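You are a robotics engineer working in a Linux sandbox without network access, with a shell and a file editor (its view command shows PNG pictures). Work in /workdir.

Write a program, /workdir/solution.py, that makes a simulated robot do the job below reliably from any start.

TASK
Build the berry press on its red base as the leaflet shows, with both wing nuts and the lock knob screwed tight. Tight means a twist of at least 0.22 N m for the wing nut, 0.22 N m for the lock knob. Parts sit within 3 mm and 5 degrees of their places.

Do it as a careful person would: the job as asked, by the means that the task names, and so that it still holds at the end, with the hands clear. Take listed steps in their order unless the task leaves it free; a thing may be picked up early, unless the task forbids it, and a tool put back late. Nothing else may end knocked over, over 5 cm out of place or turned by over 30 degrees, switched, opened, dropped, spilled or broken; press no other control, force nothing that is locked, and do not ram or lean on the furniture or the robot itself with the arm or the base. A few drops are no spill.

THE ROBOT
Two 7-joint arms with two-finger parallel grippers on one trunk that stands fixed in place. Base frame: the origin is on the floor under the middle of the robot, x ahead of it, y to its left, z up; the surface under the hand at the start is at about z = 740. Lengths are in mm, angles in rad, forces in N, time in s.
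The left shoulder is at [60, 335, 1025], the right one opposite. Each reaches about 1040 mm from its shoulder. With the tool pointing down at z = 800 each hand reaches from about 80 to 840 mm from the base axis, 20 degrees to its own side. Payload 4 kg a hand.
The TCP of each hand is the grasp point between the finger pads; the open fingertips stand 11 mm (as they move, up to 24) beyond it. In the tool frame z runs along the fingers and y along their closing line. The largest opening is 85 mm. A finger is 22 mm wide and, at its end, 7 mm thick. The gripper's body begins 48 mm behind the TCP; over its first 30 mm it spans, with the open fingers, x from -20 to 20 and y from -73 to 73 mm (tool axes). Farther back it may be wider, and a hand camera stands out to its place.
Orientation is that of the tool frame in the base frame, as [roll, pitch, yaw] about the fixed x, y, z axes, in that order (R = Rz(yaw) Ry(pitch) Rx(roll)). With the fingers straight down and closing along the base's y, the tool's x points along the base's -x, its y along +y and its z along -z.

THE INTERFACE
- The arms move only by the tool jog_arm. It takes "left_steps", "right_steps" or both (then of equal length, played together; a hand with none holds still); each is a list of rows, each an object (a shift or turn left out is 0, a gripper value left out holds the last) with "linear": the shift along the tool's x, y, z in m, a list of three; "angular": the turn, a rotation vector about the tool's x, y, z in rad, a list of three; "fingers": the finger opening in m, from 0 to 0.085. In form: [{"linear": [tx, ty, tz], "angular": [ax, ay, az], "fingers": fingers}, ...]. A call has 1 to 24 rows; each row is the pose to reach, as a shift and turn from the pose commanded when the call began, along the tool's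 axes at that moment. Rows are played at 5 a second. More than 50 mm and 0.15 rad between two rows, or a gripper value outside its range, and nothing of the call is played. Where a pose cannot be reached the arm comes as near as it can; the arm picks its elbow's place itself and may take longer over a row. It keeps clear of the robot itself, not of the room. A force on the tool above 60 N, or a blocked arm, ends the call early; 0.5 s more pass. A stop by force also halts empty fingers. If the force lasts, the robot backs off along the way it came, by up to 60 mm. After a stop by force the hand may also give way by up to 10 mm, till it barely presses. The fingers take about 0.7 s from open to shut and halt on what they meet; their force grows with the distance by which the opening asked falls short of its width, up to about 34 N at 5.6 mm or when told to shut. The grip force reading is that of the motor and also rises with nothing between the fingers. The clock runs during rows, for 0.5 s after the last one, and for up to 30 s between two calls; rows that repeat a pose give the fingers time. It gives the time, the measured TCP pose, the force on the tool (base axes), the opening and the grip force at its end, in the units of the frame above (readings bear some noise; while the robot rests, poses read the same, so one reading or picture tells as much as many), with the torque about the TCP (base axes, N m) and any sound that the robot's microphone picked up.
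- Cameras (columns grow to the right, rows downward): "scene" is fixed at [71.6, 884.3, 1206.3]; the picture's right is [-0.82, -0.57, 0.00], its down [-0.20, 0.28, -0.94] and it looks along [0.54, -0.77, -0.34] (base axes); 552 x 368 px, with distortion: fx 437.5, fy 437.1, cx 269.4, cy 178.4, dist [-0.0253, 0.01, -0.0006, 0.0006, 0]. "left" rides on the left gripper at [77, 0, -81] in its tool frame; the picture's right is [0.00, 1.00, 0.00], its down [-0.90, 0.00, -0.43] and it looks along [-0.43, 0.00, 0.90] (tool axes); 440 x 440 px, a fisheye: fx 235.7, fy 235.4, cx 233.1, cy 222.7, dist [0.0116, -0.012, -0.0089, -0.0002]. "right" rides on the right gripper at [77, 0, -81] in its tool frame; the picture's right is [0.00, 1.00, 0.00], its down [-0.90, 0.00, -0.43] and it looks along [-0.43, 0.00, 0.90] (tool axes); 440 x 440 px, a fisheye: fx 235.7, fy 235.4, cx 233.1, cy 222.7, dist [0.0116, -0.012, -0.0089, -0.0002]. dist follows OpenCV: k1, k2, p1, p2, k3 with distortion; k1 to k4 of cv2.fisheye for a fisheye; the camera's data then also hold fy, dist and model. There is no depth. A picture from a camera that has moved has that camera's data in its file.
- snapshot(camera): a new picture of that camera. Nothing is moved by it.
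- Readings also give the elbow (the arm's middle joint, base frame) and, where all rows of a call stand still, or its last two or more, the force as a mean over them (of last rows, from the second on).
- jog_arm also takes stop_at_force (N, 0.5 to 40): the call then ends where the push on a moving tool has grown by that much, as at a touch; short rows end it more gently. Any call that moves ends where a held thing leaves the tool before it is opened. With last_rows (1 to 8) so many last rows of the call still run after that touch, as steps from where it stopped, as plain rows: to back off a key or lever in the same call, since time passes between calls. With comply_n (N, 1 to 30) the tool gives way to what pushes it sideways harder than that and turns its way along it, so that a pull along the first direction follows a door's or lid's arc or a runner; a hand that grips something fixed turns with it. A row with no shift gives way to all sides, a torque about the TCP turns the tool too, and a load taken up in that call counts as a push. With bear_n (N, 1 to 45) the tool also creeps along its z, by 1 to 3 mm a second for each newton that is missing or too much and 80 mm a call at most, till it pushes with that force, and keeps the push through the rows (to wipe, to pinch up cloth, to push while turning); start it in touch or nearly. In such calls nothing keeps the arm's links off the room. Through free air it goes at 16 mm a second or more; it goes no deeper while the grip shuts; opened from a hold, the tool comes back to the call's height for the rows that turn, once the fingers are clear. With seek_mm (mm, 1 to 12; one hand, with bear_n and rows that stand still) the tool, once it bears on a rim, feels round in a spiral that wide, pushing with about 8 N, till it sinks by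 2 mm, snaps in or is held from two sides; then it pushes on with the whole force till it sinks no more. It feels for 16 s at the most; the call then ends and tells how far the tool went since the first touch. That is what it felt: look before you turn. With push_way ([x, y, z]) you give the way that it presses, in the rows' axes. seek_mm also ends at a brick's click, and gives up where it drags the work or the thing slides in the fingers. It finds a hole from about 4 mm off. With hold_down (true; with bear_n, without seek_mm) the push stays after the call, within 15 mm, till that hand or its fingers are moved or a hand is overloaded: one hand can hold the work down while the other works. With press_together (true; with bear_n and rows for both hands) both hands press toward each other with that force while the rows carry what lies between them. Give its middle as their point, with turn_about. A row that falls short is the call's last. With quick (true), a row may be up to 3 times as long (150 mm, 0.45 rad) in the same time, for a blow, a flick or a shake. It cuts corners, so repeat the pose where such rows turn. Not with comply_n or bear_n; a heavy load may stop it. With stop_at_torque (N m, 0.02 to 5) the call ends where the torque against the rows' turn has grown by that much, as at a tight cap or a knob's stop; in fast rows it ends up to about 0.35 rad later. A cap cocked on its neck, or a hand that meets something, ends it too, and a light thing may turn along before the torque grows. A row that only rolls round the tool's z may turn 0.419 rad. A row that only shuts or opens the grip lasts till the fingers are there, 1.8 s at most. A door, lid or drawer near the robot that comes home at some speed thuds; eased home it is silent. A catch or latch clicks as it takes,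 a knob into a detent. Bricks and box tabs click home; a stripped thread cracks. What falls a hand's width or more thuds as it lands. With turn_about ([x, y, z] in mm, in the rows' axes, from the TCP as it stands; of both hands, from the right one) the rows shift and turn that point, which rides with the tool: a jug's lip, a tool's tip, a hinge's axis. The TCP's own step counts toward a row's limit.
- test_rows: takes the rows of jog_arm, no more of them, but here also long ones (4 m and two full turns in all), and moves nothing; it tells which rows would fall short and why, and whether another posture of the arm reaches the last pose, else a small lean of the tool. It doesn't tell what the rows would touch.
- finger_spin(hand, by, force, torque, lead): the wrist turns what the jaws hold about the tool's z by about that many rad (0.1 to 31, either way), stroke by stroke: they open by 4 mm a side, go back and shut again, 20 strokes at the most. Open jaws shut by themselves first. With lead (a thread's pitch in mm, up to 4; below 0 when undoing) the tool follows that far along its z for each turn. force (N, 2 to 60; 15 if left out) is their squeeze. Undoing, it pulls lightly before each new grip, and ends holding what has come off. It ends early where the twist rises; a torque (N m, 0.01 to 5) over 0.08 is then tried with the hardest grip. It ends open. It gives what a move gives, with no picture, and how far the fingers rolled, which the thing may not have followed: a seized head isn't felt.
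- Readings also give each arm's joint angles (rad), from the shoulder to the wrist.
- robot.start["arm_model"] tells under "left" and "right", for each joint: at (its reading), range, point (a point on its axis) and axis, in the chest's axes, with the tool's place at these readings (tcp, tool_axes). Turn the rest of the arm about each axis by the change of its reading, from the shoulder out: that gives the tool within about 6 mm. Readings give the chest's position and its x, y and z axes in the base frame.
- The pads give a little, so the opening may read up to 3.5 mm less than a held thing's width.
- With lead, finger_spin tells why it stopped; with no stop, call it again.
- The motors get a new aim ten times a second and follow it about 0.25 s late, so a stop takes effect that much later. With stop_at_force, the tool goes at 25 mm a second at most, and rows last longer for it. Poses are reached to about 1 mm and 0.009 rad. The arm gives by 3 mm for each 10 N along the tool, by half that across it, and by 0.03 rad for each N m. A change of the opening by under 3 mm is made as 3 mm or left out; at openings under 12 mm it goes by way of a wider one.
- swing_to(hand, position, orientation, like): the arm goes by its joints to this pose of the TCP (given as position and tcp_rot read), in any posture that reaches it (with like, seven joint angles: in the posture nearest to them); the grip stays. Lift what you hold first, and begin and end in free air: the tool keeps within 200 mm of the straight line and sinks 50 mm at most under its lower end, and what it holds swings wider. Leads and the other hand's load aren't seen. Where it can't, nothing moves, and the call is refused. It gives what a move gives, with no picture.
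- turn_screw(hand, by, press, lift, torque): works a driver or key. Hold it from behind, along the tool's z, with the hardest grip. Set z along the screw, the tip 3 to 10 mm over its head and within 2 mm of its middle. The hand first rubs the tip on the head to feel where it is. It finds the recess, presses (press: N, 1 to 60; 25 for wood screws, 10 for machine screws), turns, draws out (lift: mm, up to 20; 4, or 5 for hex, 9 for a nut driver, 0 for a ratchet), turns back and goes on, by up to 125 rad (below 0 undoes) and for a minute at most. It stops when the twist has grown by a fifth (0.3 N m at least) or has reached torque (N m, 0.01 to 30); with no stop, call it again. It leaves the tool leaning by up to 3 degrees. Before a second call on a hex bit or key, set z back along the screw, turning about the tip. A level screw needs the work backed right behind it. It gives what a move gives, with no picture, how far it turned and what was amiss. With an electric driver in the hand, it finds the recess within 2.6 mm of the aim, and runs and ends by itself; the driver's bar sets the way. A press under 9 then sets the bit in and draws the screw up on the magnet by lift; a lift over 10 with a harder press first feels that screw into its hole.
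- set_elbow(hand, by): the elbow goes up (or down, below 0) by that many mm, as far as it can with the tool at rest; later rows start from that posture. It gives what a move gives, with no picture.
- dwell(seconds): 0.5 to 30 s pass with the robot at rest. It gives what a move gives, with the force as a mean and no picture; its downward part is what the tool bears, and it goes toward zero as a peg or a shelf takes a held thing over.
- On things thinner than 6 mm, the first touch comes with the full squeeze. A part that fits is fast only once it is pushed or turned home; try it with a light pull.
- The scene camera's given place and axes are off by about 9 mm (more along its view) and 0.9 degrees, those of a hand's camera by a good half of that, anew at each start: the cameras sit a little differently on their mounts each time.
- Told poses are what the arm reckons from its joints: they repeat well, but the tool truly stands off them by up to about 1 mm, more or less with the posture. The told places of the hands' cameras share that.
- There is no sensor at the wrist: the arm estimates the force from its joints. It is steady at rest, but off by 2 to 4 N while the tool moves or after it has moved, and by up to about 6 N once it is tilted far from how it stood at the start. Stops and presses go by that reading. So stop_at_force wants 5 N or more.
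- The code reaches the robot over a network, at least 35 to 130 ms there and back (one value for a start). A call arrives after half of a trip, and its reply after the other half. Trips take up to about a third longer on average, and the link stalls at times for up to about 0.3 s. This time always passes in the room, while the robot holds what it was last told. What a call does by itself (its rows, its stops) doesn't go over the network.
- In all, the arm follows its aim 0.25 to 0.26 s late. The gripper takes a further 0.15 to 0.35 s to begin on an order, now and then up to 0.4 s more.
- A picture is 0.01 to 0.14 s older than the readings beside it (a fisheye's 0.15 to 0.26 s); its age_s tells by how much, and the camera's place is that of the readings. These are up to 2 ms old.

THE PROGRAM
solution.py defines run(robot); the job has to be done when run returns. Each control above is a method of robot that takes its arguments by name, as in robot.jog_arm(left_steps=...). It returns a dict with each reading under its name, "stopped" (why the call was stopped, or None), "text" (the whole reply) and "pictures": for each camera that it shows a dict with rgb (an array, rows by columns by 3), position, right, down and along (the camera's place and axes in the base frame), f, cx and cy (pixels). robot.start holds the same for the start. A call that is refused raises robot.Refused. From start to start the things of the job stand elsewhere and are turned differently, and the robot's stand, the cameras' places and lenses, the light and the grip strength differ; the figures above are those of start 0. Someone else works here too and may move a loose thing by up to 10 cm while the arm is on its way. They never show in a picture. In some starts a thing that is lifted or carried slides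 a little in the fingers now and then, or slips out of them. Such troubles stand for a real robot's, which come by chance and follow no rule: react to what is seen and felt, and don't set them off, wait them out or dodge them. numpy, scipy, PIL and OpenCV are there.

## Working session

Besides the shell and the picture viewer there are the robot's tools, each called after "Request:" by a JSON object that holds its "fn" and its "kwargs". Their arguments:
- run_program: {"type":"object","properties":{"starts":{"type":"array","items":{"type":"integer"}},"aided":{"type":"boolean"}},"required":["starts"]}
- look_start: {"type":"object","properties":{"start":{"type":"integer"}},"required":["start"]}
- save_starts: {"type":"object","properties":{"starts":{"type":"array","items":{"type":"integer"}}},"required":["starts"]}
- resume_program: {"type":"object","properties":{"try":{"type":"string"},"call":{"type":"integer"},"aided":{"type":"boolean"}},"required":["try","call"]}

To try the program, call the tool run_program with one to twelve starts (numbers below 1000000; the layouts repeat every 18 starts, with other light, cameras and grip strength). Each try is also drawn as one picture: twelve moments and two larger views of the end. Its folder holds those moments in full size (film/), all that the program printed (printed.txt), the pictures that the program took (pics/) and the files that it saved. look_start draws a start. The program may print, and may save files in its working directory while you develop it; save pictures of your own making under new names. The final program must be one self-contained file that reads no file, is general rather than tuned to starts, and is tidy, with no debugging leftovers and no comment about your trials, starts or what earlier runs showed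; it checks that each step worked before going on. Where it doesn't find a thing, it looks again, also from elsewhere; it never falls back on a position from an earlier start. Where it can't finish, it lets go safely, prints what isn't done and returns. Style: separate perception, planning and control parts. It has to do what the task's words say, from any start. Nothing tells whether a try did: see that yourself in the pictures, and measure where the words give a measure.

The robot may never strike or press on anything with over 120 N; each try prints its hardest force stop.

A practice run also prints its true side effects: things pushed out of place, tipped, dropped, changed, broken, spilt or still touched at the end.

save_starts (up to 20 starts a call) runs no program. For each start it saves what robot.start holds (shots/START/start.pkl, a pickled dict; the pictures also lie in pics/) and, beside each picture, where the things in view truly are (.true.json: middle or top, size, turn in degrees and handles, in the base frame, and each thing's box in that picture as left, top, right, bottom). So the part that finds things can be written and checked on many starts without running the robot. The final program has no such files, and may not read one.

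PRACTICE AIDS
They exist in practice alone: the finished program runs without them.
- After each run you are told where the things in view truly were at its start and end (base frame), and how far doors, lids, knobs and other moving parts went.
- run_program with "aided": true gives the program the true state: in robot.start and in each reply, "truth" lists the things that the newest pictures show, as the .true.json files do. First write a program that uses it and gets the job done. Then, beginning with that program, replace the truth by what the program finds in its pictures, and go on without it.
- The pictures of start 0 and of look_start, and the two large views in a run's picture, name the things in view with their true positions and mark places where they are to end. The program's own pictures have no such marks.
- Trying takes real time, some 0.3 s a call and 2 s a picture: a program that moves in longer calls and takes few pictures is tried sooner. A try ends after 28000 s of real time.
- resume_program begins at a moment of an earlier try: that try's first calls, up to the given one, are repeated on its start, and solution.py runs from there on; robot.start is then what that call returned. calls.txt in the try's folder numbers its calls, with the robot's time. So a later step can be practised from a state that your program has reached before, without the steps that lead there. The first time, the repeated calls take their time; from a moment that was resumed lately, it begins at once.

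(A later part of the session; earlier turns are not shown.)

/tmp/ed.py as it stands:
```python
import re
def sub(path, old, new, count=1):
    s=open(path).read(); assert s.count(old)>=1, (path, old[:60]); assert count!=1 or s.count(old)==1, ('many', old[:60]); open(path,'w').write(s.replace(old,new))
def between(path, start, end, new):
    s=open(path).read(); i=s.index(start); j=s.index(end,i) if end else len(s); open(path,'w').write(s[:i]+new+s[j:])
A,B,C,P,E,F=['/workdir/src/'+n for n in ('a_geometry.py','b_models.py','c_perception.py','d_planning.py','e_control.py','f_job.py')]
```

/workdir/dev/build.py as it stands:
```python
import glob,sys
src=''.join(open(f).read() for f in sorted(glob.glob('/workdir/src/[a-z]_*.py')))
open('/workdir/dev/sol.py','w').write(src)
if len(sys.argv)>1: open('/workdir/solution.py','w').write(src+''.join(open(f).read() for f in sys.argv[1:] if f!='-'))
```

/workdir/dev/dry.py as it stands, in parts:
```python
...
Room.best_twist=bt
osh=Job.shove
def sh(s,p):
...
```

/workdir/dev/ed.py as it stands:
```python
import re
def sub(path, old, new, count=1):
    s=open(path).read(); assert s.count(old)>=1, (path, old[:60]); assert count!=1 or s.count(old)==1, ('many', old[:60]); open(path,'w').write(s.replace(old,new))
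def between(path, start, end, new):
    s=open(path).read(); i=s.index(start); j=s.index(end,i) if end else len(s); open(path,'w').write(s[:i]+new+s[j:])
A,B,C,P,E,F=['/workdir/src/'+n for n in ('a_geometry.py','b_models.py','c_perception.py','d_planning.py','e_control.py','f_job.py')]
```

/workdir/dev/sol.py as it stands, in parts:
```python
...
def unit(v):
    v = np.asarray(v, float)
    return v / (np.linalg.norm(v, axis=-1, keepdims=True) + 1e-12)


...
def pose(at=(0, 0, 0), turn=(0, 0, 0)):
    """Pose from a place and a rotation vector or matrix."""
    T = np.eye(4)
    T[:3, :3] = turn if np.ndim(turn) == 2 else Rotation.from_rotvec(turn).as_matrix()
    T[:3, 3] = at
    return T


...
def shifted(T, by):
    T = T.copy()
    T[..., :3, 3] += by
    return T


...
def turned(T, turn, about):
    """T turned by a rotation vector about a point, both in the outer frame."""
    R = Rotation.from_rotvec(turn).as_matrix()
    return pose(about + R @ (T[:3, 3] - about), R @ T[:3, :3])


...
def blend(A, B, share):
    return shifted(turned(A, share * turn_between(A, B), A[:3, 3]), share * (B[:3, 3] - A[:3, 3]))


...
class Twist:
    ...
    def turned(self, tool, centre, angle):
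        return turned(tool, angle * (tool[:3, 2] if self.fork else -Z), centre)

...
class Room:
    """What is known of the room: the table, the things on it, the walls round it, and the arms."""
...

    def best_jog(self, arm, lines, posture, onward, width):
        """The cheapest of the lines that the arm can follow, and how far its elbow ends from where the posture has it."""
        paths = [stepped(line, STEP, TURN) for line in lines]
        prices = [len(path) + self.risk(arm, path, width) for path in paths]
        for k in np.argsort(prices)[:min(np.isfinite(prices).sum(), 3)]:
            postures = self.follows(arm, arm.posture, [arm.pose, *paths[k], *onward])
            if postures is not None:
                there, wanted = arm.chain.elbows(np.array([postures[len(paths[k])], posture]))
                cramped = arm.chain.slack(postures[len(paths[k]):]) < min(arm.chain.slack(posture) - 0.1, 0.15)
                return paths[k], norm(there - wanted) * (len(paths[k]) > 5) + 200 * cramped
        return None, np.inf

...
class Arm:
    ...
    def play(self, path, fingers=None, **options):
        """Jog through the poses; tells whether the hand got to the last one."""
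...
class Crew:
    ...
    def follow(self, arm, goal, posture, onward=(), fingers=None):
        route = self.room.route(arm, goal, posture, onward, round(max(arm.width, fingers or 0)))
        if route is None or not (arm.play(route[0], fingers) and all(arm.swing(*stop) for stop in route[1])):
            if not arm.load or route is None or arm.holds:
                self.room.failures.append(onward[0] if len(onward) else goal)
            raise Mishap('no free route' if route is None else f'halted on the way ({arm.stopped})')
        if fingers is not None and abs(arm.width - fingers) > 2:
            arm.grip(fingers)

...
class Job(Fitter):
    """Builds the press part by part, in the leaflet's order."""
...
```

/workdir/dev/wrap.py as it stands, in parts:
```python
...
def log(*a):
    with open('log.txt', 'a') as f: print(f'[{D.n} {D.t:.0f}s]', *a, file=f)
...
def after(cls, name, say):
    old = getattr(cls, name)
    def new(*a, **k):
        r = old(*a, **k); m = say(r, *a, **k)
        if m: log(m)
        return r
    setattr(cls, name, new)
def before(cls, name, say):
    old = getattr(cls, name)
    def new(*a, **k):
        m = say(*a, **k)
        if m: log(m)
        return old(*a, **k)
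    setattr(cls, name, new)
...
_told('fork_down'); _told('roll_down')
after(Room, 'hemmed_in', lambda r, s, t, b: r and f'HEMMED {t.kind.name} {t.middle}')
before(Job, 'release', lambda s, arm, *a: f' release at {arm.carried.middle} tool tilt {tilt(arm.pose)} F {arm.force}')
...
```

```bash
cd /workdir/dev; cat > /tmp/e7.py <<'E'
from ed import *
sub(P,'''    def best_jog(self, arm, lines''','''    def way_to_the_open(self, arm, width):
        """A path to jog toward the free air before the arm's shoulder, from where routes are easier; None if there is none."""
        down = turned(arm.pose, unit(np.cross(arm.pose[:3, 2], -Z)) * np.arccos(np.clip(-arm.pose[2, 2], -1, 1)), arm.pose[:3, 3])
        for share, righted in ((1, 1), (1, 0.5), (1, 0), (0.5, 0.5), (0.5, 0), (0.25, 0)):
            goal = shifted(blend(arm.pose, down, righted), share * (arm.chain.shoulder + [380, 0, 90] - arm.pose[:3, 3]))
            lines = [[arm.pose, shifted(arm.pose, Z * up), goal] for up in (0, 80, 160)]
            path = self.best_jog(arm, lines, arm.posture, [], width)[0]
            if path is not None:
                return path
        return None

    def best_jog(self, arm, lines''')
sub(E,'''        route = self.room.route(arm, goal, posture, onward, round(max(arm.width, fingers or 0)))
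''','''        width = round(max(arm.width, fingers or 0))
        route = self.room.route(arm, goal, posture, onward, width)
        path = self.room.way_to_the_open(arm, width) if route is None else None
        if path is not None and arm.play(path):
            route = self.room.route(arm, goal, posture, onward, width)
''')
sub('/workdir/dev/dry.py',"osh=Job.shove","owo=Room.way_to_the_open\ndef wo(s,*a): s.log.append('OPEN'); return owo(s,*a)\nRoom.way_to_the_open=wo\nosh=Job.shove")
sub('/workdir/dev/wrap.py',"after(Room, 'hemmed_in'","before(Room, 'way_to_the_open', lambda s, arm, w: f'TO THE OPEN {arm.side} {arm.posture}')\nafter(Room, 'hemmed_in'")
E
python3 /tmp/e7.py; python3 build.py; export OMP_NUM_THREADS=1; (python3 dry.py 5 9 > /tmp/a 2>&1 & python3 dry.py 11 15 >/tmp/b 2>&1; wait; cat /tmp/a /tmp/b) | sed 's/stave://g; s/w36\///g; s/\/c[-0-9.]*//g; s/shots.*total//' | cut -c1-480
```

```text
5  757s cpu 55 swings 15 short 0 l10>80T r20 OPEN>70 l0>0 l30>60 l28>52 l20>70T l20>20 l52>38 l20>70T r0/w12>0 l20>70T l10/w12>10 hoop:l0/w19>0 leeve:r0/w5>0 unger:r0/w31>0 ssbar:r12/w10>12 g nut:r0/w44>90 TWr12 g nut:r0/w44>90 TWr0 andle:r12/w23>12  knob:l12/w29>12 TWr3
9  674s cpu 55 swings 10 short 0 r30>60 l20>20 l30>60 l38>52 l30>60 l52>38T l10/w12>10 l22>70T l20/w12>20 hoop:l0/w19>0 leeve:l24/w5>24 unger:r24/w31>24 ssbar:l12/w10>12 g nut:r0/w44>90 TWl21 g nut:l0/w44>90 TWl0 andle:l12/w23>12  knob:l24/w29>24 TWl12
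11  724s cpu 54 swings 4 short 0 l30>60 l35>30 l30>60 r30>60 r30>60 l20>70T r10/w12>10 l20>70T r20/w12>20 l26>70T l30/w12>30 hoop:r0/w19>0 leeve:r12/w5>12 unger:r12/w31>12 ssbar:r12/w10>12 g nut:r0/w44>90 TWr6 g nut:r0/w44>90 TWl12 andle:r36/w23>36  knob:l36/w29>36 TWr12
15  686s cpu 35 swings 19 short 0 l20/w12>20 l10/slide20>80 l20>70 l38>52 l30>60 l38>52 l38>52T l20/w12>20 hoop:l0/w19>0 leeve:r24/w5>24 unger:r12/w31>12 ssbar:r14/w10>12 g nut:r0/w44>90 TWl0 g nut:l16/w44>16T g nut:l0/w44>90 TWr3 andle:r0/w23>0T andle:r24/w23>24  knob:l12/w29>12 TWl9
```

```bash
cd /workdir; ls; ls dev src; wc -l src/*.py; cat dev/build.py; cat dev/wrap.py
```

```text
dev
pics
runs
shots
solution.py
src
start0
view
dev:
all.sh
ba.pkl
ba.py
ba2.py
base.py
build.py
cache_mount0.pkl
cache_mount1.pkl
cache_mount10.pkl
cache_mount11.pkl
cache_mount12.pkl
cache_mount14.pkl
cache_mount15.pkl
cache_mount16.pkl
cache_mount17.pkl
cache_mount2.pkl
cache_mount3.pkl
cache_mount5.pkl
cache_mount6.pkl
cache_mount7.pkl
cache_mount8.pkl
cache_mount9.pkl
cache_world0.pkl
cache_world1.pkl
cache_world10.pkl
cache_world11.pkl
cache_world12.pkl
cache_world14.pkl
cache_world15.pkl
cache_world16.pkl
cache_world17.pkl
cache_world2.pkl
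cache_world3.pkl
cache_world5.pkl
cache_world6.pkl
cache_world7.pkl
cache_world8.pkl
cache_world9.pkl
cal0.py
calib.py
cam.py
collect.py
data.py
dry.py
ed.py
elbow.py
exp1.py
exp2.py
exp_common.py
grip.pkl
gripfit.py
lk.py
ls.py
m2.py
m3.py
m_base.py
m_rest.py
meas.py
multi.py
plan.py
sheet.py
sol.py
src_v1
t1.py
t10.py
t11.py
t2.py
t20.py
t21.py
t22.py
t23.py
t3.py
t30.py
t31.py
t32.py
t33.py
t34.py
t35.py
t36.py
t37.py
t4.py
t40.py
t41.py
t42.py
t43.py
t44.py
t45.py
t5.py
t6.py
t7.py
t8.py
t9.py
tablefind.py
wrap.py
x1.py
x2.py

src:
a_geometry.py
b_models.py
c_perception.py
d_planning.py
e_control.py
f_job.py
   239 src/a_geometry.py
   181 src/b_models.py
   608 src/c_perception.py
   702 src/d_planning.py
   254 src/e_control.py
   459 src/f_job.py
  2443 total
import glob,sys
src=''.join(open(f).read() for f in sorted(glob.glob('/workdir/src/[a-z]_*.py')))
open('/workdir/dev/sol.py','w').write(src)
if len(sys.argv)>1: open('/workdir/solution.py','w').write(src+''.join(open(f).read() for f in sys.argv[1:] if f!='-'))


# ---------------- dev wrapper (never in the final program) ----------------
import os, pickle, time, traceback, warnings, glob
warnings.simplefilter('ignore')
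np.set_printoptions(suppress=True, precision=1, linewidth=250)
START = int(os.getcwd().split('start')[1].split('_')[0]) if 'start' in os.getcwd() else -1
KINDS = {k.name: k for k in [*STOCK, LEAFLET, TABLE]}
NAMES = {'base':'base','stave':'stave','hoop':'hoop','sleeve':'sleeve','plunger':'plunger','crossbar':'crossbar','nut':'wing nut','handle':'handle','knob':'lock knob','rack':'rack','rest':'rest'}
class D: n = 0; t = 0; truth = []; job = None; looks = []; depth = 0; resume = None; all_truth = {}; t0 = time.process_time()
def log(*a):
    with open('log.txt', 'a') as f: print(f'[{D.n} {D.t:.0f}s]', *a, file=f)
def tilt(T): return round(np.degrees(np.arccos(np.clip(-T[2, 2], -1, 1))))
def vs(thing):
    c = [t for t in D.truth if NAMES.get(t['name'].split()[-1]) == thing.kind.name]
    if not c: return 'no truth'
    t = min(c, key=lambda t: norm(t['centre'] - thing.middle))
    yaw = np.degrees(np.arctan2(thing.pose[1, 0], thing.pose[0, 0]))
    return f"est-true {thing.middle - t['centre']} tilt {np.degrees(np.arccos(np.clip(thing.pose[2,2],-1,1))):.0f}/{t['tilt']} yaw {yaw:.0f}/{t['yaw']:.0f}"
class Proxy:
    def __init__(s, robot): s.r = robot; s.Refused = robot.Refused; s.start = robot.start
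    def __getattr__(s, name):
        def call(**kw):
            reply = getattr(s.r, name)(**kw)
            D.n += 1; D.t = reply.get('time_s', D.t); D.reply = reply
            if reply.get('truth'): D.truth = reply['truth']
            side = kw.get('hand') or ('left' if 'left_steps' in kw else 'right' if 'right_steps' in kw else None)
            with open('calls.log', 'a') as f:
                opts = {k: (np.round(v, 2).tolist() if not isinstance(v, (str, bool)) else v) for k, v in kw.items() if 'steps' not in k and k not in ('like', 'orientation')}
                more = ''
                if side:
                    g = lambda k: np.array(reply[f'{side}_{k}'])
                    more = f"{side[0]} {len(kw.get(side + '_steps', []))} p{g('position')} F{g('contact_force')} M{g('moment').tolist()} w{g('gripper_width')}/{g('grasp_force')} q7 {g('joint angles')[6]}"
                print(D.n, f'{D.t:.1f}', name, opts or '', more, (reply.get('stopped') or '')[:110], file=f)
            return reply
        return call
def things_state(things): return [(t.kind.name, t.pose.copy(), t.support, t.colour, t.shown) for t in things]
def save_state(job, name):
    st = dict(call=D.n, start={k: v for k, v in job.arms[0].robot.start.items() if k != 'truth'}, table=job.room.table.pose, things=things_state(job.room.things),
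              fitted=[job.room.things.index(t) for t in job.fitted if t in job.room.things], tight=[job.room.things.index(t) for t in job.tight], views=[t.views[:3] if t not in job.fitted else [] for t in job.room.things],
              arms=[(a.mount, a.gain, a.parked, None, a.load and (a.load.kind.name, a.load.held, a.load.width, a.load.opening)) for a in job.arms])
    st['views'] = [[v.__dict__ for v in vs_] for vs_ in st['views']]
    pickle.dump(st, open(f'state_{D.n}.pkl', 'wb')); log('STATE', name, f'cpu {time.process_time() - D.t0:.0f}')
def load_state(robot, st):
    now = robot.start; robot.start = st['start']; job = Job(robot); D.n = st['call']
    job.room.table.pose = st['table']
    for (n, T, su, co, sh), views in zip(st['things'], st['views']):
        t = Thing(KINDS[n], T); t.support, t.colour, t.shown = su, co, sh; job.room.things.append(t)
        for d in views: v = View.__new__(View); v.__dict__.update(d); t.views.append(v)
    job.fitted.extend(job.room.things[k] for k in st['fitted']); job.tight.extend(job.room.things[k] for k in st['tight'])
    for a, (m, g, p, aim, load) in zip(job.arms, st['arms']):
        a.mount, a.gain, a.parked = m, g, p
        a.load = load and Load(KINDS[load[0]], *load[1:]); a.rest()
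    return job
def after(cls, name, say):
    old = getattr(cls, name)
    def new(*a, **k):
        r = old(*a, **k); m = say(r, *a, **k)
        if m: log(m)
        return r
    setattr(cls, name, new)
def before(cls, name, say):
    old = getattr(cls, name)
    def new(*a, **k):
        m = say(*a, **k)
        if m: log(m)
        return old(*a, **k)
    setattr(cls, name, new)
def keep_look(view, arm):
    arm.rest()
    d = {k: v for k, v in view.__dict__.items()}
    d['rgb'] = cv2.imencode('.png', view.rgb)[1]
    pickle.dump(dict(call=D.n, view=d, side=arm.side, tool=arm.pose, things=things_state(D.job.room.things), truth=D.truth,
                     load=arm.load and (arm.load.kind.name, arm.load.held, arm.load.width)), open('looks.pkl', 'ab'))
after(Arm, 'look', keep_look)
before(Mishap, '__init__', lambda s, m: 'MISHAP ' + m)
before(Job, 'fetch', lambda s, p: f'FETCH {p.thing.kind.name} at {p.thing.middle} {p.arm.side} tilt {tilt(p.tool)} w {p.width} cost {p.cost:.1f} direct {getattr(p, "direct", None)} slide {p.slide}')
after(Job, 'confirm', lambda r, s, arm, t: f' confirm moved {norm(carry(r, t.middle) - t.middle):.1f} turn {np.degrees(norm(turn_between(np.eye(4), r))):.1f} {vs(t)}')
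_fih = fit_in_hand
def fit_in_hand(kind, T, tool, *a, **k):
    t = _fih(kind, T, tool, *a, **k)
    log(f' in hand support {t.support:.2f} shown {t.shown:.2f} moved {(t.middle - carry(T, kind.middle)) @ tool[:3, :3]} turn {np.degrees(turn_between(T, t.pose)) @ tool[:3, :3]} {vs(t)}'); return t
_fst = fit_standing
def fit_standing(kind, T, *a):
    t = _fst(kind, T, *a); log(f' press support {t.support:.2f} shown {t.shown:.2f} moved {t.middle - carry(T, kind.middle)} {vs(t)}'); return t
_fot = fit_on_thread
def fit_on_thread(kind, T, *a):
    t = _fot(kind, T, *a); log(f' on thread score {t.score:.2f} shown {t.shown:.2f} moved {t.middle - carry(T, kind.middle)} {vs(t)}'); return t
def _told(name):
    old = getattr(Job, name)
    def new(*a): r = old(*a); log(f' {name} turns {r:.1f}'); return r
    setattr(Job, name, staticmethod(new))
_told('fork_down'); _told('roll_down')
before(Room, 'way_to_the_open', lambda s, arm, w: f'TO THE OPEN {arm.side} {arm.posture}')
after(Room, 'hemmed_in', lambda r, s, t, b: r and f'HEMMED {t.kind.name} {t.middle}')
before(Job, 'release', lambda s, arm, *a: f' release at {arm.carried.middle} tool tilt {tilt(arm.pose)} F {arm.force}')
before(Job, 'set_down', lambda s, arm, *a: 'SET DOWN')
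before(Lookout, 'search_near', lambda s, spot, *a: f'SEARCH NEAR {spot}')
before(Lookout, 'search_everywhere', lambda s, kind: f'SEARCH EVERYWHERE {kind.name}')
after(Lookout, 'search', lambda r, s, *a: f' missing { {k.name: n for k, n in s.missing.items()} }')
_fos = fit_on_seat
def fit_on_seat(kind, T, views, others):
    t = _fos(kind, T, views, others); log(f' on seat support {t.support:.2f} shown {t.shown:.2f} views {len(views)} misfit {misfit(kind, t.pose, T):.2f} moved {t.middle - carry(T, kind.middle)} {vs(t)}'); return t
before(Job, 'shove', lambda s, p: f'SHOVE {p.thing.kind.name} at {p.thing.middle} {p.arm.side} tilt {tilt(p.tool)} slide {p.slide} to {carry(p.end, p.thing.kind.middle)}')
after(Room, 'best_twist', lambda p, *a: f'TWIST {p and (p.arm.side, tilt(p.tool), p.posture)}')
after(Arm, 'seek', lambda r, s, radius: f' SEEK {radius} {(s.stopped or "")[30:60]}')
after(Job, 'fit', lambda r, s, kind: save_state(s, kind.name))
after(Lookout, 'first_survey', lambda r, s: save_state(D.job, 'survey'))
def plan(job): job.build()
def summary():
    L = open('log.txt').read().splitlines()
    print(' | '.join(l.split('] ', 1)[1][:44] for l in L if 'MISHAP' in l or 'turns' in l)[:600], f'| {D.t:.0f}s')
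def run(robot):
    cv2.setNumThreads(1)
    robot = Proxy(robot)
    try:
        if D.resume:
            job = D.job = load_state(robot, pickle.load(open(D.resume, 'rb')))
            Lookout.first_survey = lambda s: None
        else:
            job = D.job = Job(robot)
        plan(job)
        job.withdraw()
    except Stuck as e:
        log('STUCK', e); print('STUCK', e); job.withdraw()
    except Exception:
        log(traceback.format_exc()); print('CRASH', traceback.format_exc()[-300:])
    log(f'END cpu {time.process_time() - D.t0:.0f}'); summary()
```

```bash
cd /workdir; cat src/a_geometry.py src/b_models.py
```

```text
import copy
import functools
import itertools

import cv2
import numpy as np
from scipy import ndimage
from scipy.spatial import ConvexHull
from scipy.spatial.transform import Rotation, Slerp

# ======================================================================================
# Geometry: poses are 4x4 matrices in mm, shapes are unions of convex solids
# ======================================================================================

X, Y, Z = np.eye(3)


def unit(v):
    v = np.asarray(v, float)
    return v / (np.linalg.norm(v, axis=-1, keepdims=True) + 1e-12)


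def norm(v):
    return np.linalg.norm(v, axis=-1)


def heading(angle):
    return np.array([np.cos(angle), np.sin(angle), 0.0])


def pose(at=(0, 0, 0), turn=(0, 0, 0)):
    """Pose from a place and a rotation vector or matrix."""
    T = np.eye(4)
    T[:3, :3] = turn if np.ndim(turn) == 2 else Rotation.from_rotvec(turn).as_matrix()
    T[:3, 3] = at
    return T


def aimed(at, z, x):
    """Pose with the given z axis and its x axis as near to `x` as can be."""
    z = unit(z)
    x = unit(x - z * np.dot(x, z))
    return pose(at, np.column_stack([x, np.cross(z, x), z]))


def inverse(T):
    return pose(-T[:3, 3] @ T[:3, :3], T[:3, :3].T)


def carry(T, points):
    """Points taken to the outer frame by a pose, or by each of a stack of poses."""
    return np.asarray(points) @ T[..., :3, :3].swapaxes(-1, -2) + (T[:3, 3] if T.ndim == 2 else T[..., None, :3, 3])


def shifted(T, by):
    T = T.copy()
    T[..., :3, 3] += by
    return T


def backed(T, by):
    """A tool pose drawn back along its fingers."""
    return shifted(T, -by * T[..., :3, 2])


def turned(T, turn, about):
    """T turned by a rotation vector about a point, both in the outer frame."""
    R = Rotation.from_rotvec(turn).as_matrix()
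    return pose(about + R @ (T[:3, 3] - about), R @ T[:3, :3])


def turn_between(A, B):
    """Rotation vector, in the outer frame, that takes A's axes to B's."""
    return Rotation.from_matrix(B[:3, :3] @ A[:3, :3].T).as_rotvec()


def blend(A, B, share):
    return shifted(turned(A, share * turn_between(A, B), A[:3, 3]), share * (B[:3, 3] - A[:3, 3]))


def stepped(poses, step, turn):
    """Poses along a path after its first one, evenly spread at most `step` mm and `turn` rad apart."""
    poses = np.array(poses)
    places, turns = poses[:, :3, 3], Rotation.from_matrix(poses[:, :3, :3])
    legs = np.maximum(norm(np.diff(places, axis=0)) / step, (turns[1:] * turns[:-1].inv()).magnitude() / turn)
    spent = np.r_[0, np.cumsum(legs + 1e-6)]
    at = np.linspace(0, spent[-1], int(spent[-1]) + 2)[1:]
    path = np.tile(np.eye(4), (len(at), 1, 1))
    path[:, :3, :3] = Slerp(spent, turns)(at).as_matrix()
    path[:, :3, 3] = np.column_stack([np.interp(at, spent, axis) for axis in places.T])
    return path


def ramp(value, zero, one):
    return np.clip((value - zero) / (one - zero), 0, 1)


def circle(radius, z, count, phase=0.0):
    a = phase + np.arange(count) * 2 * np.pi / count
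    return np.column_stack([radius * np.cos(a), radius * np.sin(a), np.full(count, float(z))])


class Shape:
    """Convex solids (corner lists) with the lines that show in a picture.

    marks: rows of point, tangent.  rounds: rows of point, axis, radius, for the outline of a
    rod.  balls: rows of middle, radius.
    """

    def __init__(self, solids=(), marks=(), rounds=(), balls=()):
        self.solids = [np.asarray(s, float) for s in solids]
        self.marks = np.reshape(marks, (-1, 6))
        self.rounds = np.reshape(rounds, (-1, 7))
        self.balls = np.reshape(balls, (-1, 4))
        self._planes = None
        self._skin = None

    def __add__(self, other):
        return Shape(self.solids + other.solids, np.vstack([self.marks, other.marks]),
                     np.vstack([self.rounds, other.rounds]), np.vstack([self.balls, other.balls]))

    def moved(self, T):
        R, m, r, b = T[:3, :3], self.marks, self.rounds, self.balls
        return Shape([carry(T, s) for s in self.solids],
                     np.hstack([carry(T, m[:, :3]), m[:, 3:] @ R.T]),
                     np.hstack([carry(T, r[:, :3]), r[:, 3:6] @ R.T, r[:, 6:]]),
                     np.hstack([carry(T, b[:, :3]), b[:, 3:]]))

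    def repeated(self, count):
        """Copies spread evenly round the z axis."""
        return sum((self.moved(pose(turn=Z * 2 * np.pi * k / count)) for k in range(count)), Shape())

    def plain(self):
        return Shape(self.solids)

    @property
    def planes(self):
        """All face planes, and where each solid's planes begin."""
        if self._planes is None:
            faces = [np.unique(ConvexHull(s).equations.round(4), axis=0) for s in self.solids]
            starts = np.cumsum([0] + [len(f) for f in faces[:-1]])
            self._planes = np.vstack(faces).astype(np.float32), starts
        return self._planes

    def gap(self, points, radii, cap):
        """Free room round balls (never too large, at most `cap`), below 0 where they cut into the shape."""
        gaps = np.full(len(points), float(cap))
        radii = np.broadcast_to(radii, len(points))
        planes, starts = self.planes
        reach = radii.max() + cap
        low, high = points.min(0) - reach, points.max(0) + reach
        for solid, faces in zip(self.solids, np.split(planes, starts[1:])):
            first, last = solid.min(0), solid.max(0)
            if (first < high).all() and (last > low).all():
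                outside = np.maximum(np.maximum(first - points, points - last), 0)
                boxed = np.sqrt(np.einsum('ij,ij->i', outside, outside))
                near = np.nonzero(boxed < radii + cap)[0]
                height = (faces[:, :3] @ points[near].T + faces[:, 3:]).max(0)
                height = np.where(boxed[near] > 0, np.maximum(height, boxed[near]), height)
                gaps[near] = np.minimum(gaps[near], height - radii[near])
        return gaps

    def hides(self, points, eye, shrink=0.35):
        """Which points cannot be seen from the eye."""
        planes, starts = self.planes
        here = planes[:, :3] @ points.astype(np.float32).T + planes[:, 3:] + shrink
        there = (planes[:, :3] @ eye + planes[:, 3] + shrink).astype(np.float32)[:, None]
        cross = here / (here - there + np.float32(1e-9))
        enter = np.where(here > 0, np.where(there > 0, 2, cross), 0)
        leave = np.where((here <= 0) & (there > 0), cross, 1)
        return (np.maximum.reduceat(enter, starts) < np.minimum.reduceat(leave, starts)).any(0)

    def outline(self, eye):
        """Points and tangents of all lines as seen from the eye, hidden ones too."""
        points, tangents = [self.marks[:, :3]], [self.marks[:, 3:]]
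        at, axis, radius = self.rounds[:, :3], self.rounds[:, 3:6], self.rounds[:, 6:]
        to_eye = eye - at - axis * ((eye - at) * axis).sum(1, keepdims=True)
        cos = np.minimum(radius / (norm(to_eye)[:, None] + 1e-9), 1)
        for side in (1, -1):
            out = unit(to_eye) * cos + side * np.cross(axis, unit(to_eye)) * np.sqrt(1 - cos ** 2)
            points.append(at + radius * out)
            tangents.append(axis)
        for ball in self.balls:
            F = aimed(ball[:3], eye - ball[:3], unit([1, 0.3, 0.01]))
            cos = ball[3] / norm(eye - ball[:3])
            rim = circle(ball[3] * np.sqrt(1 - cos ** 2), ball[3] * cos, 12)
            points.append(carry(F, rim))
            tangents.append(unit(np.cross(Z, rim)) @ F[:3, :3].T)
        return np.vstack(points), np.vstack(tangents)


def lines(corners, step=5.0, closed=False):
    """Marks along a run of straight edges."""
    corners = np.asarray(corners, float)
    ends = np.roll(corners, -1, 0) if closed else corners[1:]
    marks = []
    for a, b in zip(corners, ends):
        count = max(1, int(norm(b - a) / step + 0.37))
        marks += [np.r_[a + (b - a) * (k + 0.5) / count, unit(b - a)] for k in range(count)]
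    return Shape(marks=marks)


def ring(radius, z, step=5.0):
    rim = circle(radius, z, max(8, int(2 * np.pi * radius / step)))
    return Shape(marks=np.hstack([rim, unit(np.cross(Z, rim))]))


def loft(bottom, top, step=5.0):
    """Convex solid between two polygons with as many corners, all its edges marked."""
    shape = Shape([np.vstack([bottom, top])]) + lines(bottom, step, True) + lines(top, step, True)
    return sum((lines(pair, step) for pair in zip(bottom, top)), shape)


def oblong(x0, x1, y0, y1, z):
    return np.array([[x0, y0, z], [x1, y0, z], [x1, y1, z], [x0, y1, z]], float)


def box(x0, x1, y0, y1, z0, z1, step=5.0):
    return loft(oblong(x0, x1, y0, y1, z0), oblong(x0, x1, y0, y1, z1), step)


def drum(radius, z0, z1, step=5.0, sides=12):
    """Upright cylinder with its rims and outline."""
    count = max(1, int((z1 - z0) / step + 0.37))
    rounds = [[0, 0, z0 + (z1 - z0) * (k + 0.5) / count, 0, 0, 1, radius] for k in range(count)]
    solid = np.vstack([circle(radius, z0, sides), circle(radius, z1, sides)])
    return Shape([solid], rounds=rounds) + ring(radius, z0, step) + ring(radius, z1, step)


def tube(inner, outer, z0, z1, sides=16):
    """Solids of an upright tube, without marks."""
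    inner = inner / np.cos(np.pi / sides)
    wall = np.vstack([circle(r, z, sides)[:2] for r in (inner, outer) for z in (z0, z1)])
    return Shape([wall]).repeated(sides)


def ball(radius, at):
    solid = np.vstack([circle(radius * np.cos(a), radius * np.sin(a), 6, a) for a in (-1.1, -0.35, 0.35, 1.1)])
    return Shape([solid + at], balls=[np.r_[at, radius]])


# ======================================================================================
# Models: the parts of the press, the things around it and the gripper (mm)
# ======================================================================================

TABLE_Z = 740.0
TABLE_HALF = np.array([350.0, 609.0])
SLOT_RADIUS, SLOT_TOP, FLOOR = 57.0, 63.0, 40.0
POST_X, POST_SHOULDER, POST_TOP = 106.0, 190.0, 218.0
HALF_TURN = pose(turn=Z * np.pi)


class Kind:
    """A sort of thing: its shape, its colour at the `core` points, how it can lie on the table
    (`rests`) or on other things (`leans`), and the poses of itself that look the same (`twins`; `round` about z)."""

    def __init__(self, name, shape, tint, core, rests=((0, 0, 0),), leans=(), twins=(), round=False):
        self.name, self.shape, self.tint, self.round = name, shape, tint, round
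        self.core = np.reshape(core, (-1, 3)).astype(float)
        self.corners = np.vstack(shape.solids)
        self.low, self.high = self.corners.min(0), self.corners.max(0)
        self.middle = (self.low + self.high) / 2
        self.radius = norm(self.corners - self.middle).max()
        self.skin = np.vstack([self.corners, shape.marks[:, :3], shape.outline(np.array([1e4, 0, 0]))[0]])
        self.twins = [np.eye(4)] + list(twins)
        self.rests = [self.laid(pose(turn=turn)) for turn in rests]
        self.leans = [shifted(self.laid(pose(turn=turn) @ self.rests[0]), Z * up) for turn, up in leans]

    def laid(self, T):
        """The pose T with the thing's middle over the origin and its lowest point at z = 0."""
        middle = carry(T, self.middle)
        return shifted(T, [-middle[0], -middle[1], -carry(T, self.corners)[:, 2].min()])


def lattice(xs, ys, zs):
    return np.stack(np.meshgrid(xs, ys, zs), -1).reshape(-1, 3)


def along_x(shape, z):
    return shape.moved(pose([0, 0, z], Y * np.pi / 2))


def base_kind():
    tan = np.tan(np.pi / 8)
    side = [[[r, s * r * tan, z] for r, s in ((47.4, -1), (47.4, 1), (67.2, 1), (67.2, -1))] for z in (FLOOR, SLOT_TOP)]
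    slot = (Shape([np.vstack(side)]) + lines(side[1][:2]) + lines(side[1][2:])
            + lines(oblong(50.7, 63.2, -18.3, 18.3, SLOT_TOP), 5, True))
    tray = drum(87, 33, FLOOR, sides=24).plain() + tube(82.7, 87, FLOOR, 52) + ring(82.7, 52, 8) + ring(87, 52, 8)
    post = drum(8, 50, POST_SHOULDER, 8) + drum(3.6, POST_SHOULDER, POST_TOP, 3)
    post = post.moved(pose([POST_X, 0, 0])) + box(84, 122, -14, 14, 30, 50).plain()
    leg = Shape([np.vstack([circle(10.5, 0, 8) + 97 * X, oblong(57, 79, -10, 10, 33)])]).moved(pose(turn=Z * np.pi / 4))
    lip = np.array([[-16, -84, 38], [-9, -109, 37], [9, -109, 37], [16, -84, 38]], float)
    spout = Shape([np.vstack([lip, lip - 6 * Z])]) + lines(lip)
    core = np.vstack([circle(65, 60, 8), lattice([-118, -94, 94, 118], [-9, 9], [45]), lattice([-5, 5], [-104, -96], [35])])
    shape = slot.repeated(8) + tray + post.repeated(2) + leg.repeated(4) + spout
    return Kind('base', shape, 'red', core)


def stave_kind():
    body = [oblong(-6, 6, -18, 18, z) for z in (-53.5, 53.5)]
    ends = [oblong(-4, 4, -16, 16, z) for z in (-57.5, 57.5)]
    shape = Shape([np.vstack(body + ends)]) + lines(ends[0], 5, True) + lines(ends[1], 5, True)
    shape = sum((lines(pair) for pair in zip(*body)), shape + lines(body[0], 7, True) + lines(body[1], 7, True))
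    over = pose(turn=X * np.pi)
    leans = [(Y * 0.13, 0), (Y * 0.27, 0), (Y * 0.43, 0), (X * 0.4, 0), (X * 0.9, 0),
             (Y * 0, 12), (Y * 0.15, 12), (Y * 0, 23), (Y * 0, 32)]
    return Kind('stave', shape, 'oak', lattice([0], [-11, 11], np.linspace(-48, 48, 6)),
                rests=[Y * np.pi / 2, X * np.pi / 2, (0, 0, 0)], leans=leans, twins=[HALF_TURN, over, over @ HALF_TURN])


def hoop_kind():
    shape = (tube(54.5, 71.5, 19, 23, 24) + tube(69, 72.3, 0, 19, 24)
             + ring(54.5, 23) + ring(71.5, 23) + ring(72.3, 0, 10))
    return Kind('hoop', shape, 'steel', circle(63, 22, 12), round=True)


def sleeve_kind():
    wall = drum(46.5, 0, 125)
    shape = tube(43, 46.5, 0, 125, 24) + Shape(marks=wall.marks, rounds=wall.rounds) + ring(43, 125) + ring(43, 0)
    return Kind('sleeve', shape, None, np.vstack([circle(44.7, z, 6) for z in (5, 120)]), rests=[(0, 0, 0), Y * np.pi / 2],
                twins=[pose(Z * 125, X * np.pi)], round=True)


def plunger_kind():
    stem = drum(15.3, 15, 125)
    shape = drum(41.7, 0, 15, sides=24) + Shape(stem.solids, rounds=stem.rounds) + drum(16, 125, 128, 3)
    return Kind('plunger', shape, 'steel', circle(7, 128, 4), rests=[(0, 0, 0), Y * 1.8], round=True)


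def crossbar_kind():
    holes = ring(4.3, 31, 2).moved(pose([POST_X, 0, 0])).repeated(2)
    spindle = (drum(7, 0, 16) + drum(14, 31, 37, 3) + drum(7, 37, 66) + drum(11, 66, 70, 3)
               + box(-5, 5, -5, 5, 70, 85) + drum(3, 85, 99, 3))
    core = lattice([-90, -65, -40, 40, 65, 90, -117, 117], [-7, 7], [25])
    return Kind('crossbar', box(-121, 121, -15, 15, 16, 31, 7) + holes + spindle, 'red', core,
                rests=[(0, 0, 0), X * np.pi / 2], twins=[HALF_TURN],
                leans=[(X * 0, 10), (X * 0.25, 6), (X * 0.6, 0), (Y * 0.13, 0)])


def nut_kind():
    outline = [(8.6, 3.4), (18.5, 8.1), (21.8, 20.7), (16.8, 24.5), (8.4, 13)]
    faces = [[[x, y, z] for x, z in outline] for y in (-1.7, 1.7)]
    wing = Shape([np.vstack(faces)]) + lines(faces[0], 2.5) + lines(faces[1], 2.5)
    shape = drum(9.2, 0, 13, 2.5, 16) + ring(4.5, 0, 2.5) + ring(4.5, 13, 2.5) + wing.repeated(2)
    core = [[x * s, 0, z] for x, z in ((5, 3), (6, 9), (13, 10), (16, 14), (17, 19)) for s in (-1, 1)]
    return Kind('wing nut', shape, 'brass', core, rests=[X * np.pi / 2, (0, 0, 0), X * np.pi], twins=[HALF_TURN])


def handle_kind():
    rod = along_x(drum(3.8, 11.5, 50), 9.25)
    arm = Shape(rod.solids, rounds=rod.rounds) + ball(9, [58, 0, 9.25])
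    hole = lines(oblong(-5.2, 5.2, -5.2, 5.2, 0), 3, True) + lines(oblong(-5.2, 5.2, -5.2, 5.2, 18.5), 3, True)
    core = np.vstack([lattice([-8, 8], [-8, 8], [12]), lattice([-61, -55, 55, 61], [-3, 3], [9.25])])
    over = pose([0, 0, 18.5], X * np.pi)
    return Kind('handle', box(-11.5, 11.5, -11.5, 11.5, 0, 18.5, 4) + hole + arm.repeated(2), 'black', core,
                rests=[(0, 0, 0), X * np.pi / 2], twins=[HALF_TURN, over, over @ HALF_TURN])


def knob_kind():
    dome = Shape([np.vstack([circle(14.4, 24.1, 12), circle(7, 27.5, 12)])])
    core = np.vstack([circle(10, 20, 6), [[0, 0, 20], [0, 0, 5]]])
    return Kind('lock knob', drum(7.7, 0, 13.8, 3) + drum(14.4, 13.8, 24.1, 3) + dome, 'black', core,
                rests=[(0, 0, 0), X * np.pi, Y * 1.12], round=True)


def rack_kind():
    socket = box(-12.5, 12.5, -24.4, 24.4, 9.6, 31.6).plain()
    socket += lines(oblong(-12.5, 12.5, -24.4, 24.4, 31.6), 9, True) + lines(oblong(-7.3, 7.3, -19.3, 19.3, 31.6), 9, True)
    sockets = (socket.moved(pose(at)) for at in lattice([-63, -21, 21, 63], [-34, 34], [0]))
    return Kind('rack', sum(sockets, box(-81.5, 81.5, -62, 62, 0, 9.6, 12)), None,
                lattice([-70, 0, 70], [-50, 0, 50], [5]), twins=[HALF_TURN])


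def rest_kind():
    shape = box(-81, 81, -24, 24, 0, 5) + box(59, 81, -24, 24, 5, 25).repeated(2)
    return Kind('rest', shape, None, lattice([-70, -25, 25, 70], [-18, 18], [3]), twins=[HALF_TURN])


def leaflet_kind():
    sheet = pose([0, 0, 19], Y * 0.59)
    edges = lines([[0, -210, 150], [0, -210, 0], [0, 210, 0], [0, 210, 150]], 15).moved(sheet)
    stand = np.vstack([oblong(0, 170, -210, 210, 0), carry(sheet, lattice([0], [-210, 210], [0, 297]))])
    return Kind('leaflet', Shape([stand]) + edges, 'steel', carry(sheet, lattice([0], [-200, -105, 0, 105, 200], [8, 95])))


def table_kind():
    x, y = TABLE_HALF
    strips = lines([[-x, 560, 0], [x, 560, 0]], 15).repeated(2)
    return Kind('table', box(-x, x, -y, y, -30, 0).plain() + lines(oblong(-x, x, -y, y, 0), 15, True) + strips, None, [0, 0, -9])


BASE, STAVE, HOOP, SLEEVE, PLUNGER = base_kind(), stave_kind(), hoop_kind(), sleeve_kind(), plunger_kind()
CROSSBAR, NUT, HANDLE, KNOB = crossbar_kind(), nut_kind(), handle_kind(), knob_kind()
RACK, REST, LEAFLET, TABLE = rack_kind(), rest_kind(), leaflet_kind(), table_kind()
STOCK = {BASE: 1, HOOP: 1, CROSSBAR: 1, SLEEVE: 1, PLUNGER: 1, RACK: 1, HANDLE: 1, KNOB: 1, NUT: 2, STAVE: 8, REST: 1}


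def fingertip(width):
    """How far the fingertips stand beyond the TCP at this opening."""
    return np.sqrt(57.5 ** 2 - (37 - (85.4 - width) / 2) ** 2) - 33


def finger_links(width):
    """One finger's links as (y, z) end points with their half widths in x."""
    y, tip = width / 2, fingertip(width)
    elbow = np.interp(width, [0, 36, 56, 85], [55, 60, 62, 62]), np.interp(width, [0, 36, 56, 85], [-62, -72, -77, -87])
    return [((y + 13, tip - 42), (y + 26, tip - 50), 14), ((y + 26, tip - 52), elbow, 14),
            ((13, -77), (y + 7.5, tip - 44.5), 19.5), (elbow, (31, -84), 14)]


@functools.lru_cache(maxsize=None)
def gripper_shape(width):
    """The part of the gripper that can hide things from a camera, in the tool frame."""
    y, tip = width / 2, fingertip(width)
    solids = [lattice([-11, 11], [y, y + 7], [tip - 37.5, tip]), lattice([-8, 8], [y + 6, y + 13.5], [tip - 45, tip - 6])]
    for a, b, half in finger_links(width):
        solids.append(np.array([[x, end[0] + dy, end[1] + dz] for x in (-half, half) for end in (a, b)
                                for dy, dz, _ in circle(6.5, 0, 6)]))
    palm = np.vstack([oblong(-15, 15, -23, 23, -48), oblong(-22, 22, -42, 42, -80), oblong(-38, 38, -42, 42, -105)])
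    return Shape(solids).repeated(2) + Shape([palm]) + drum(45, -330, -105).plain()
```

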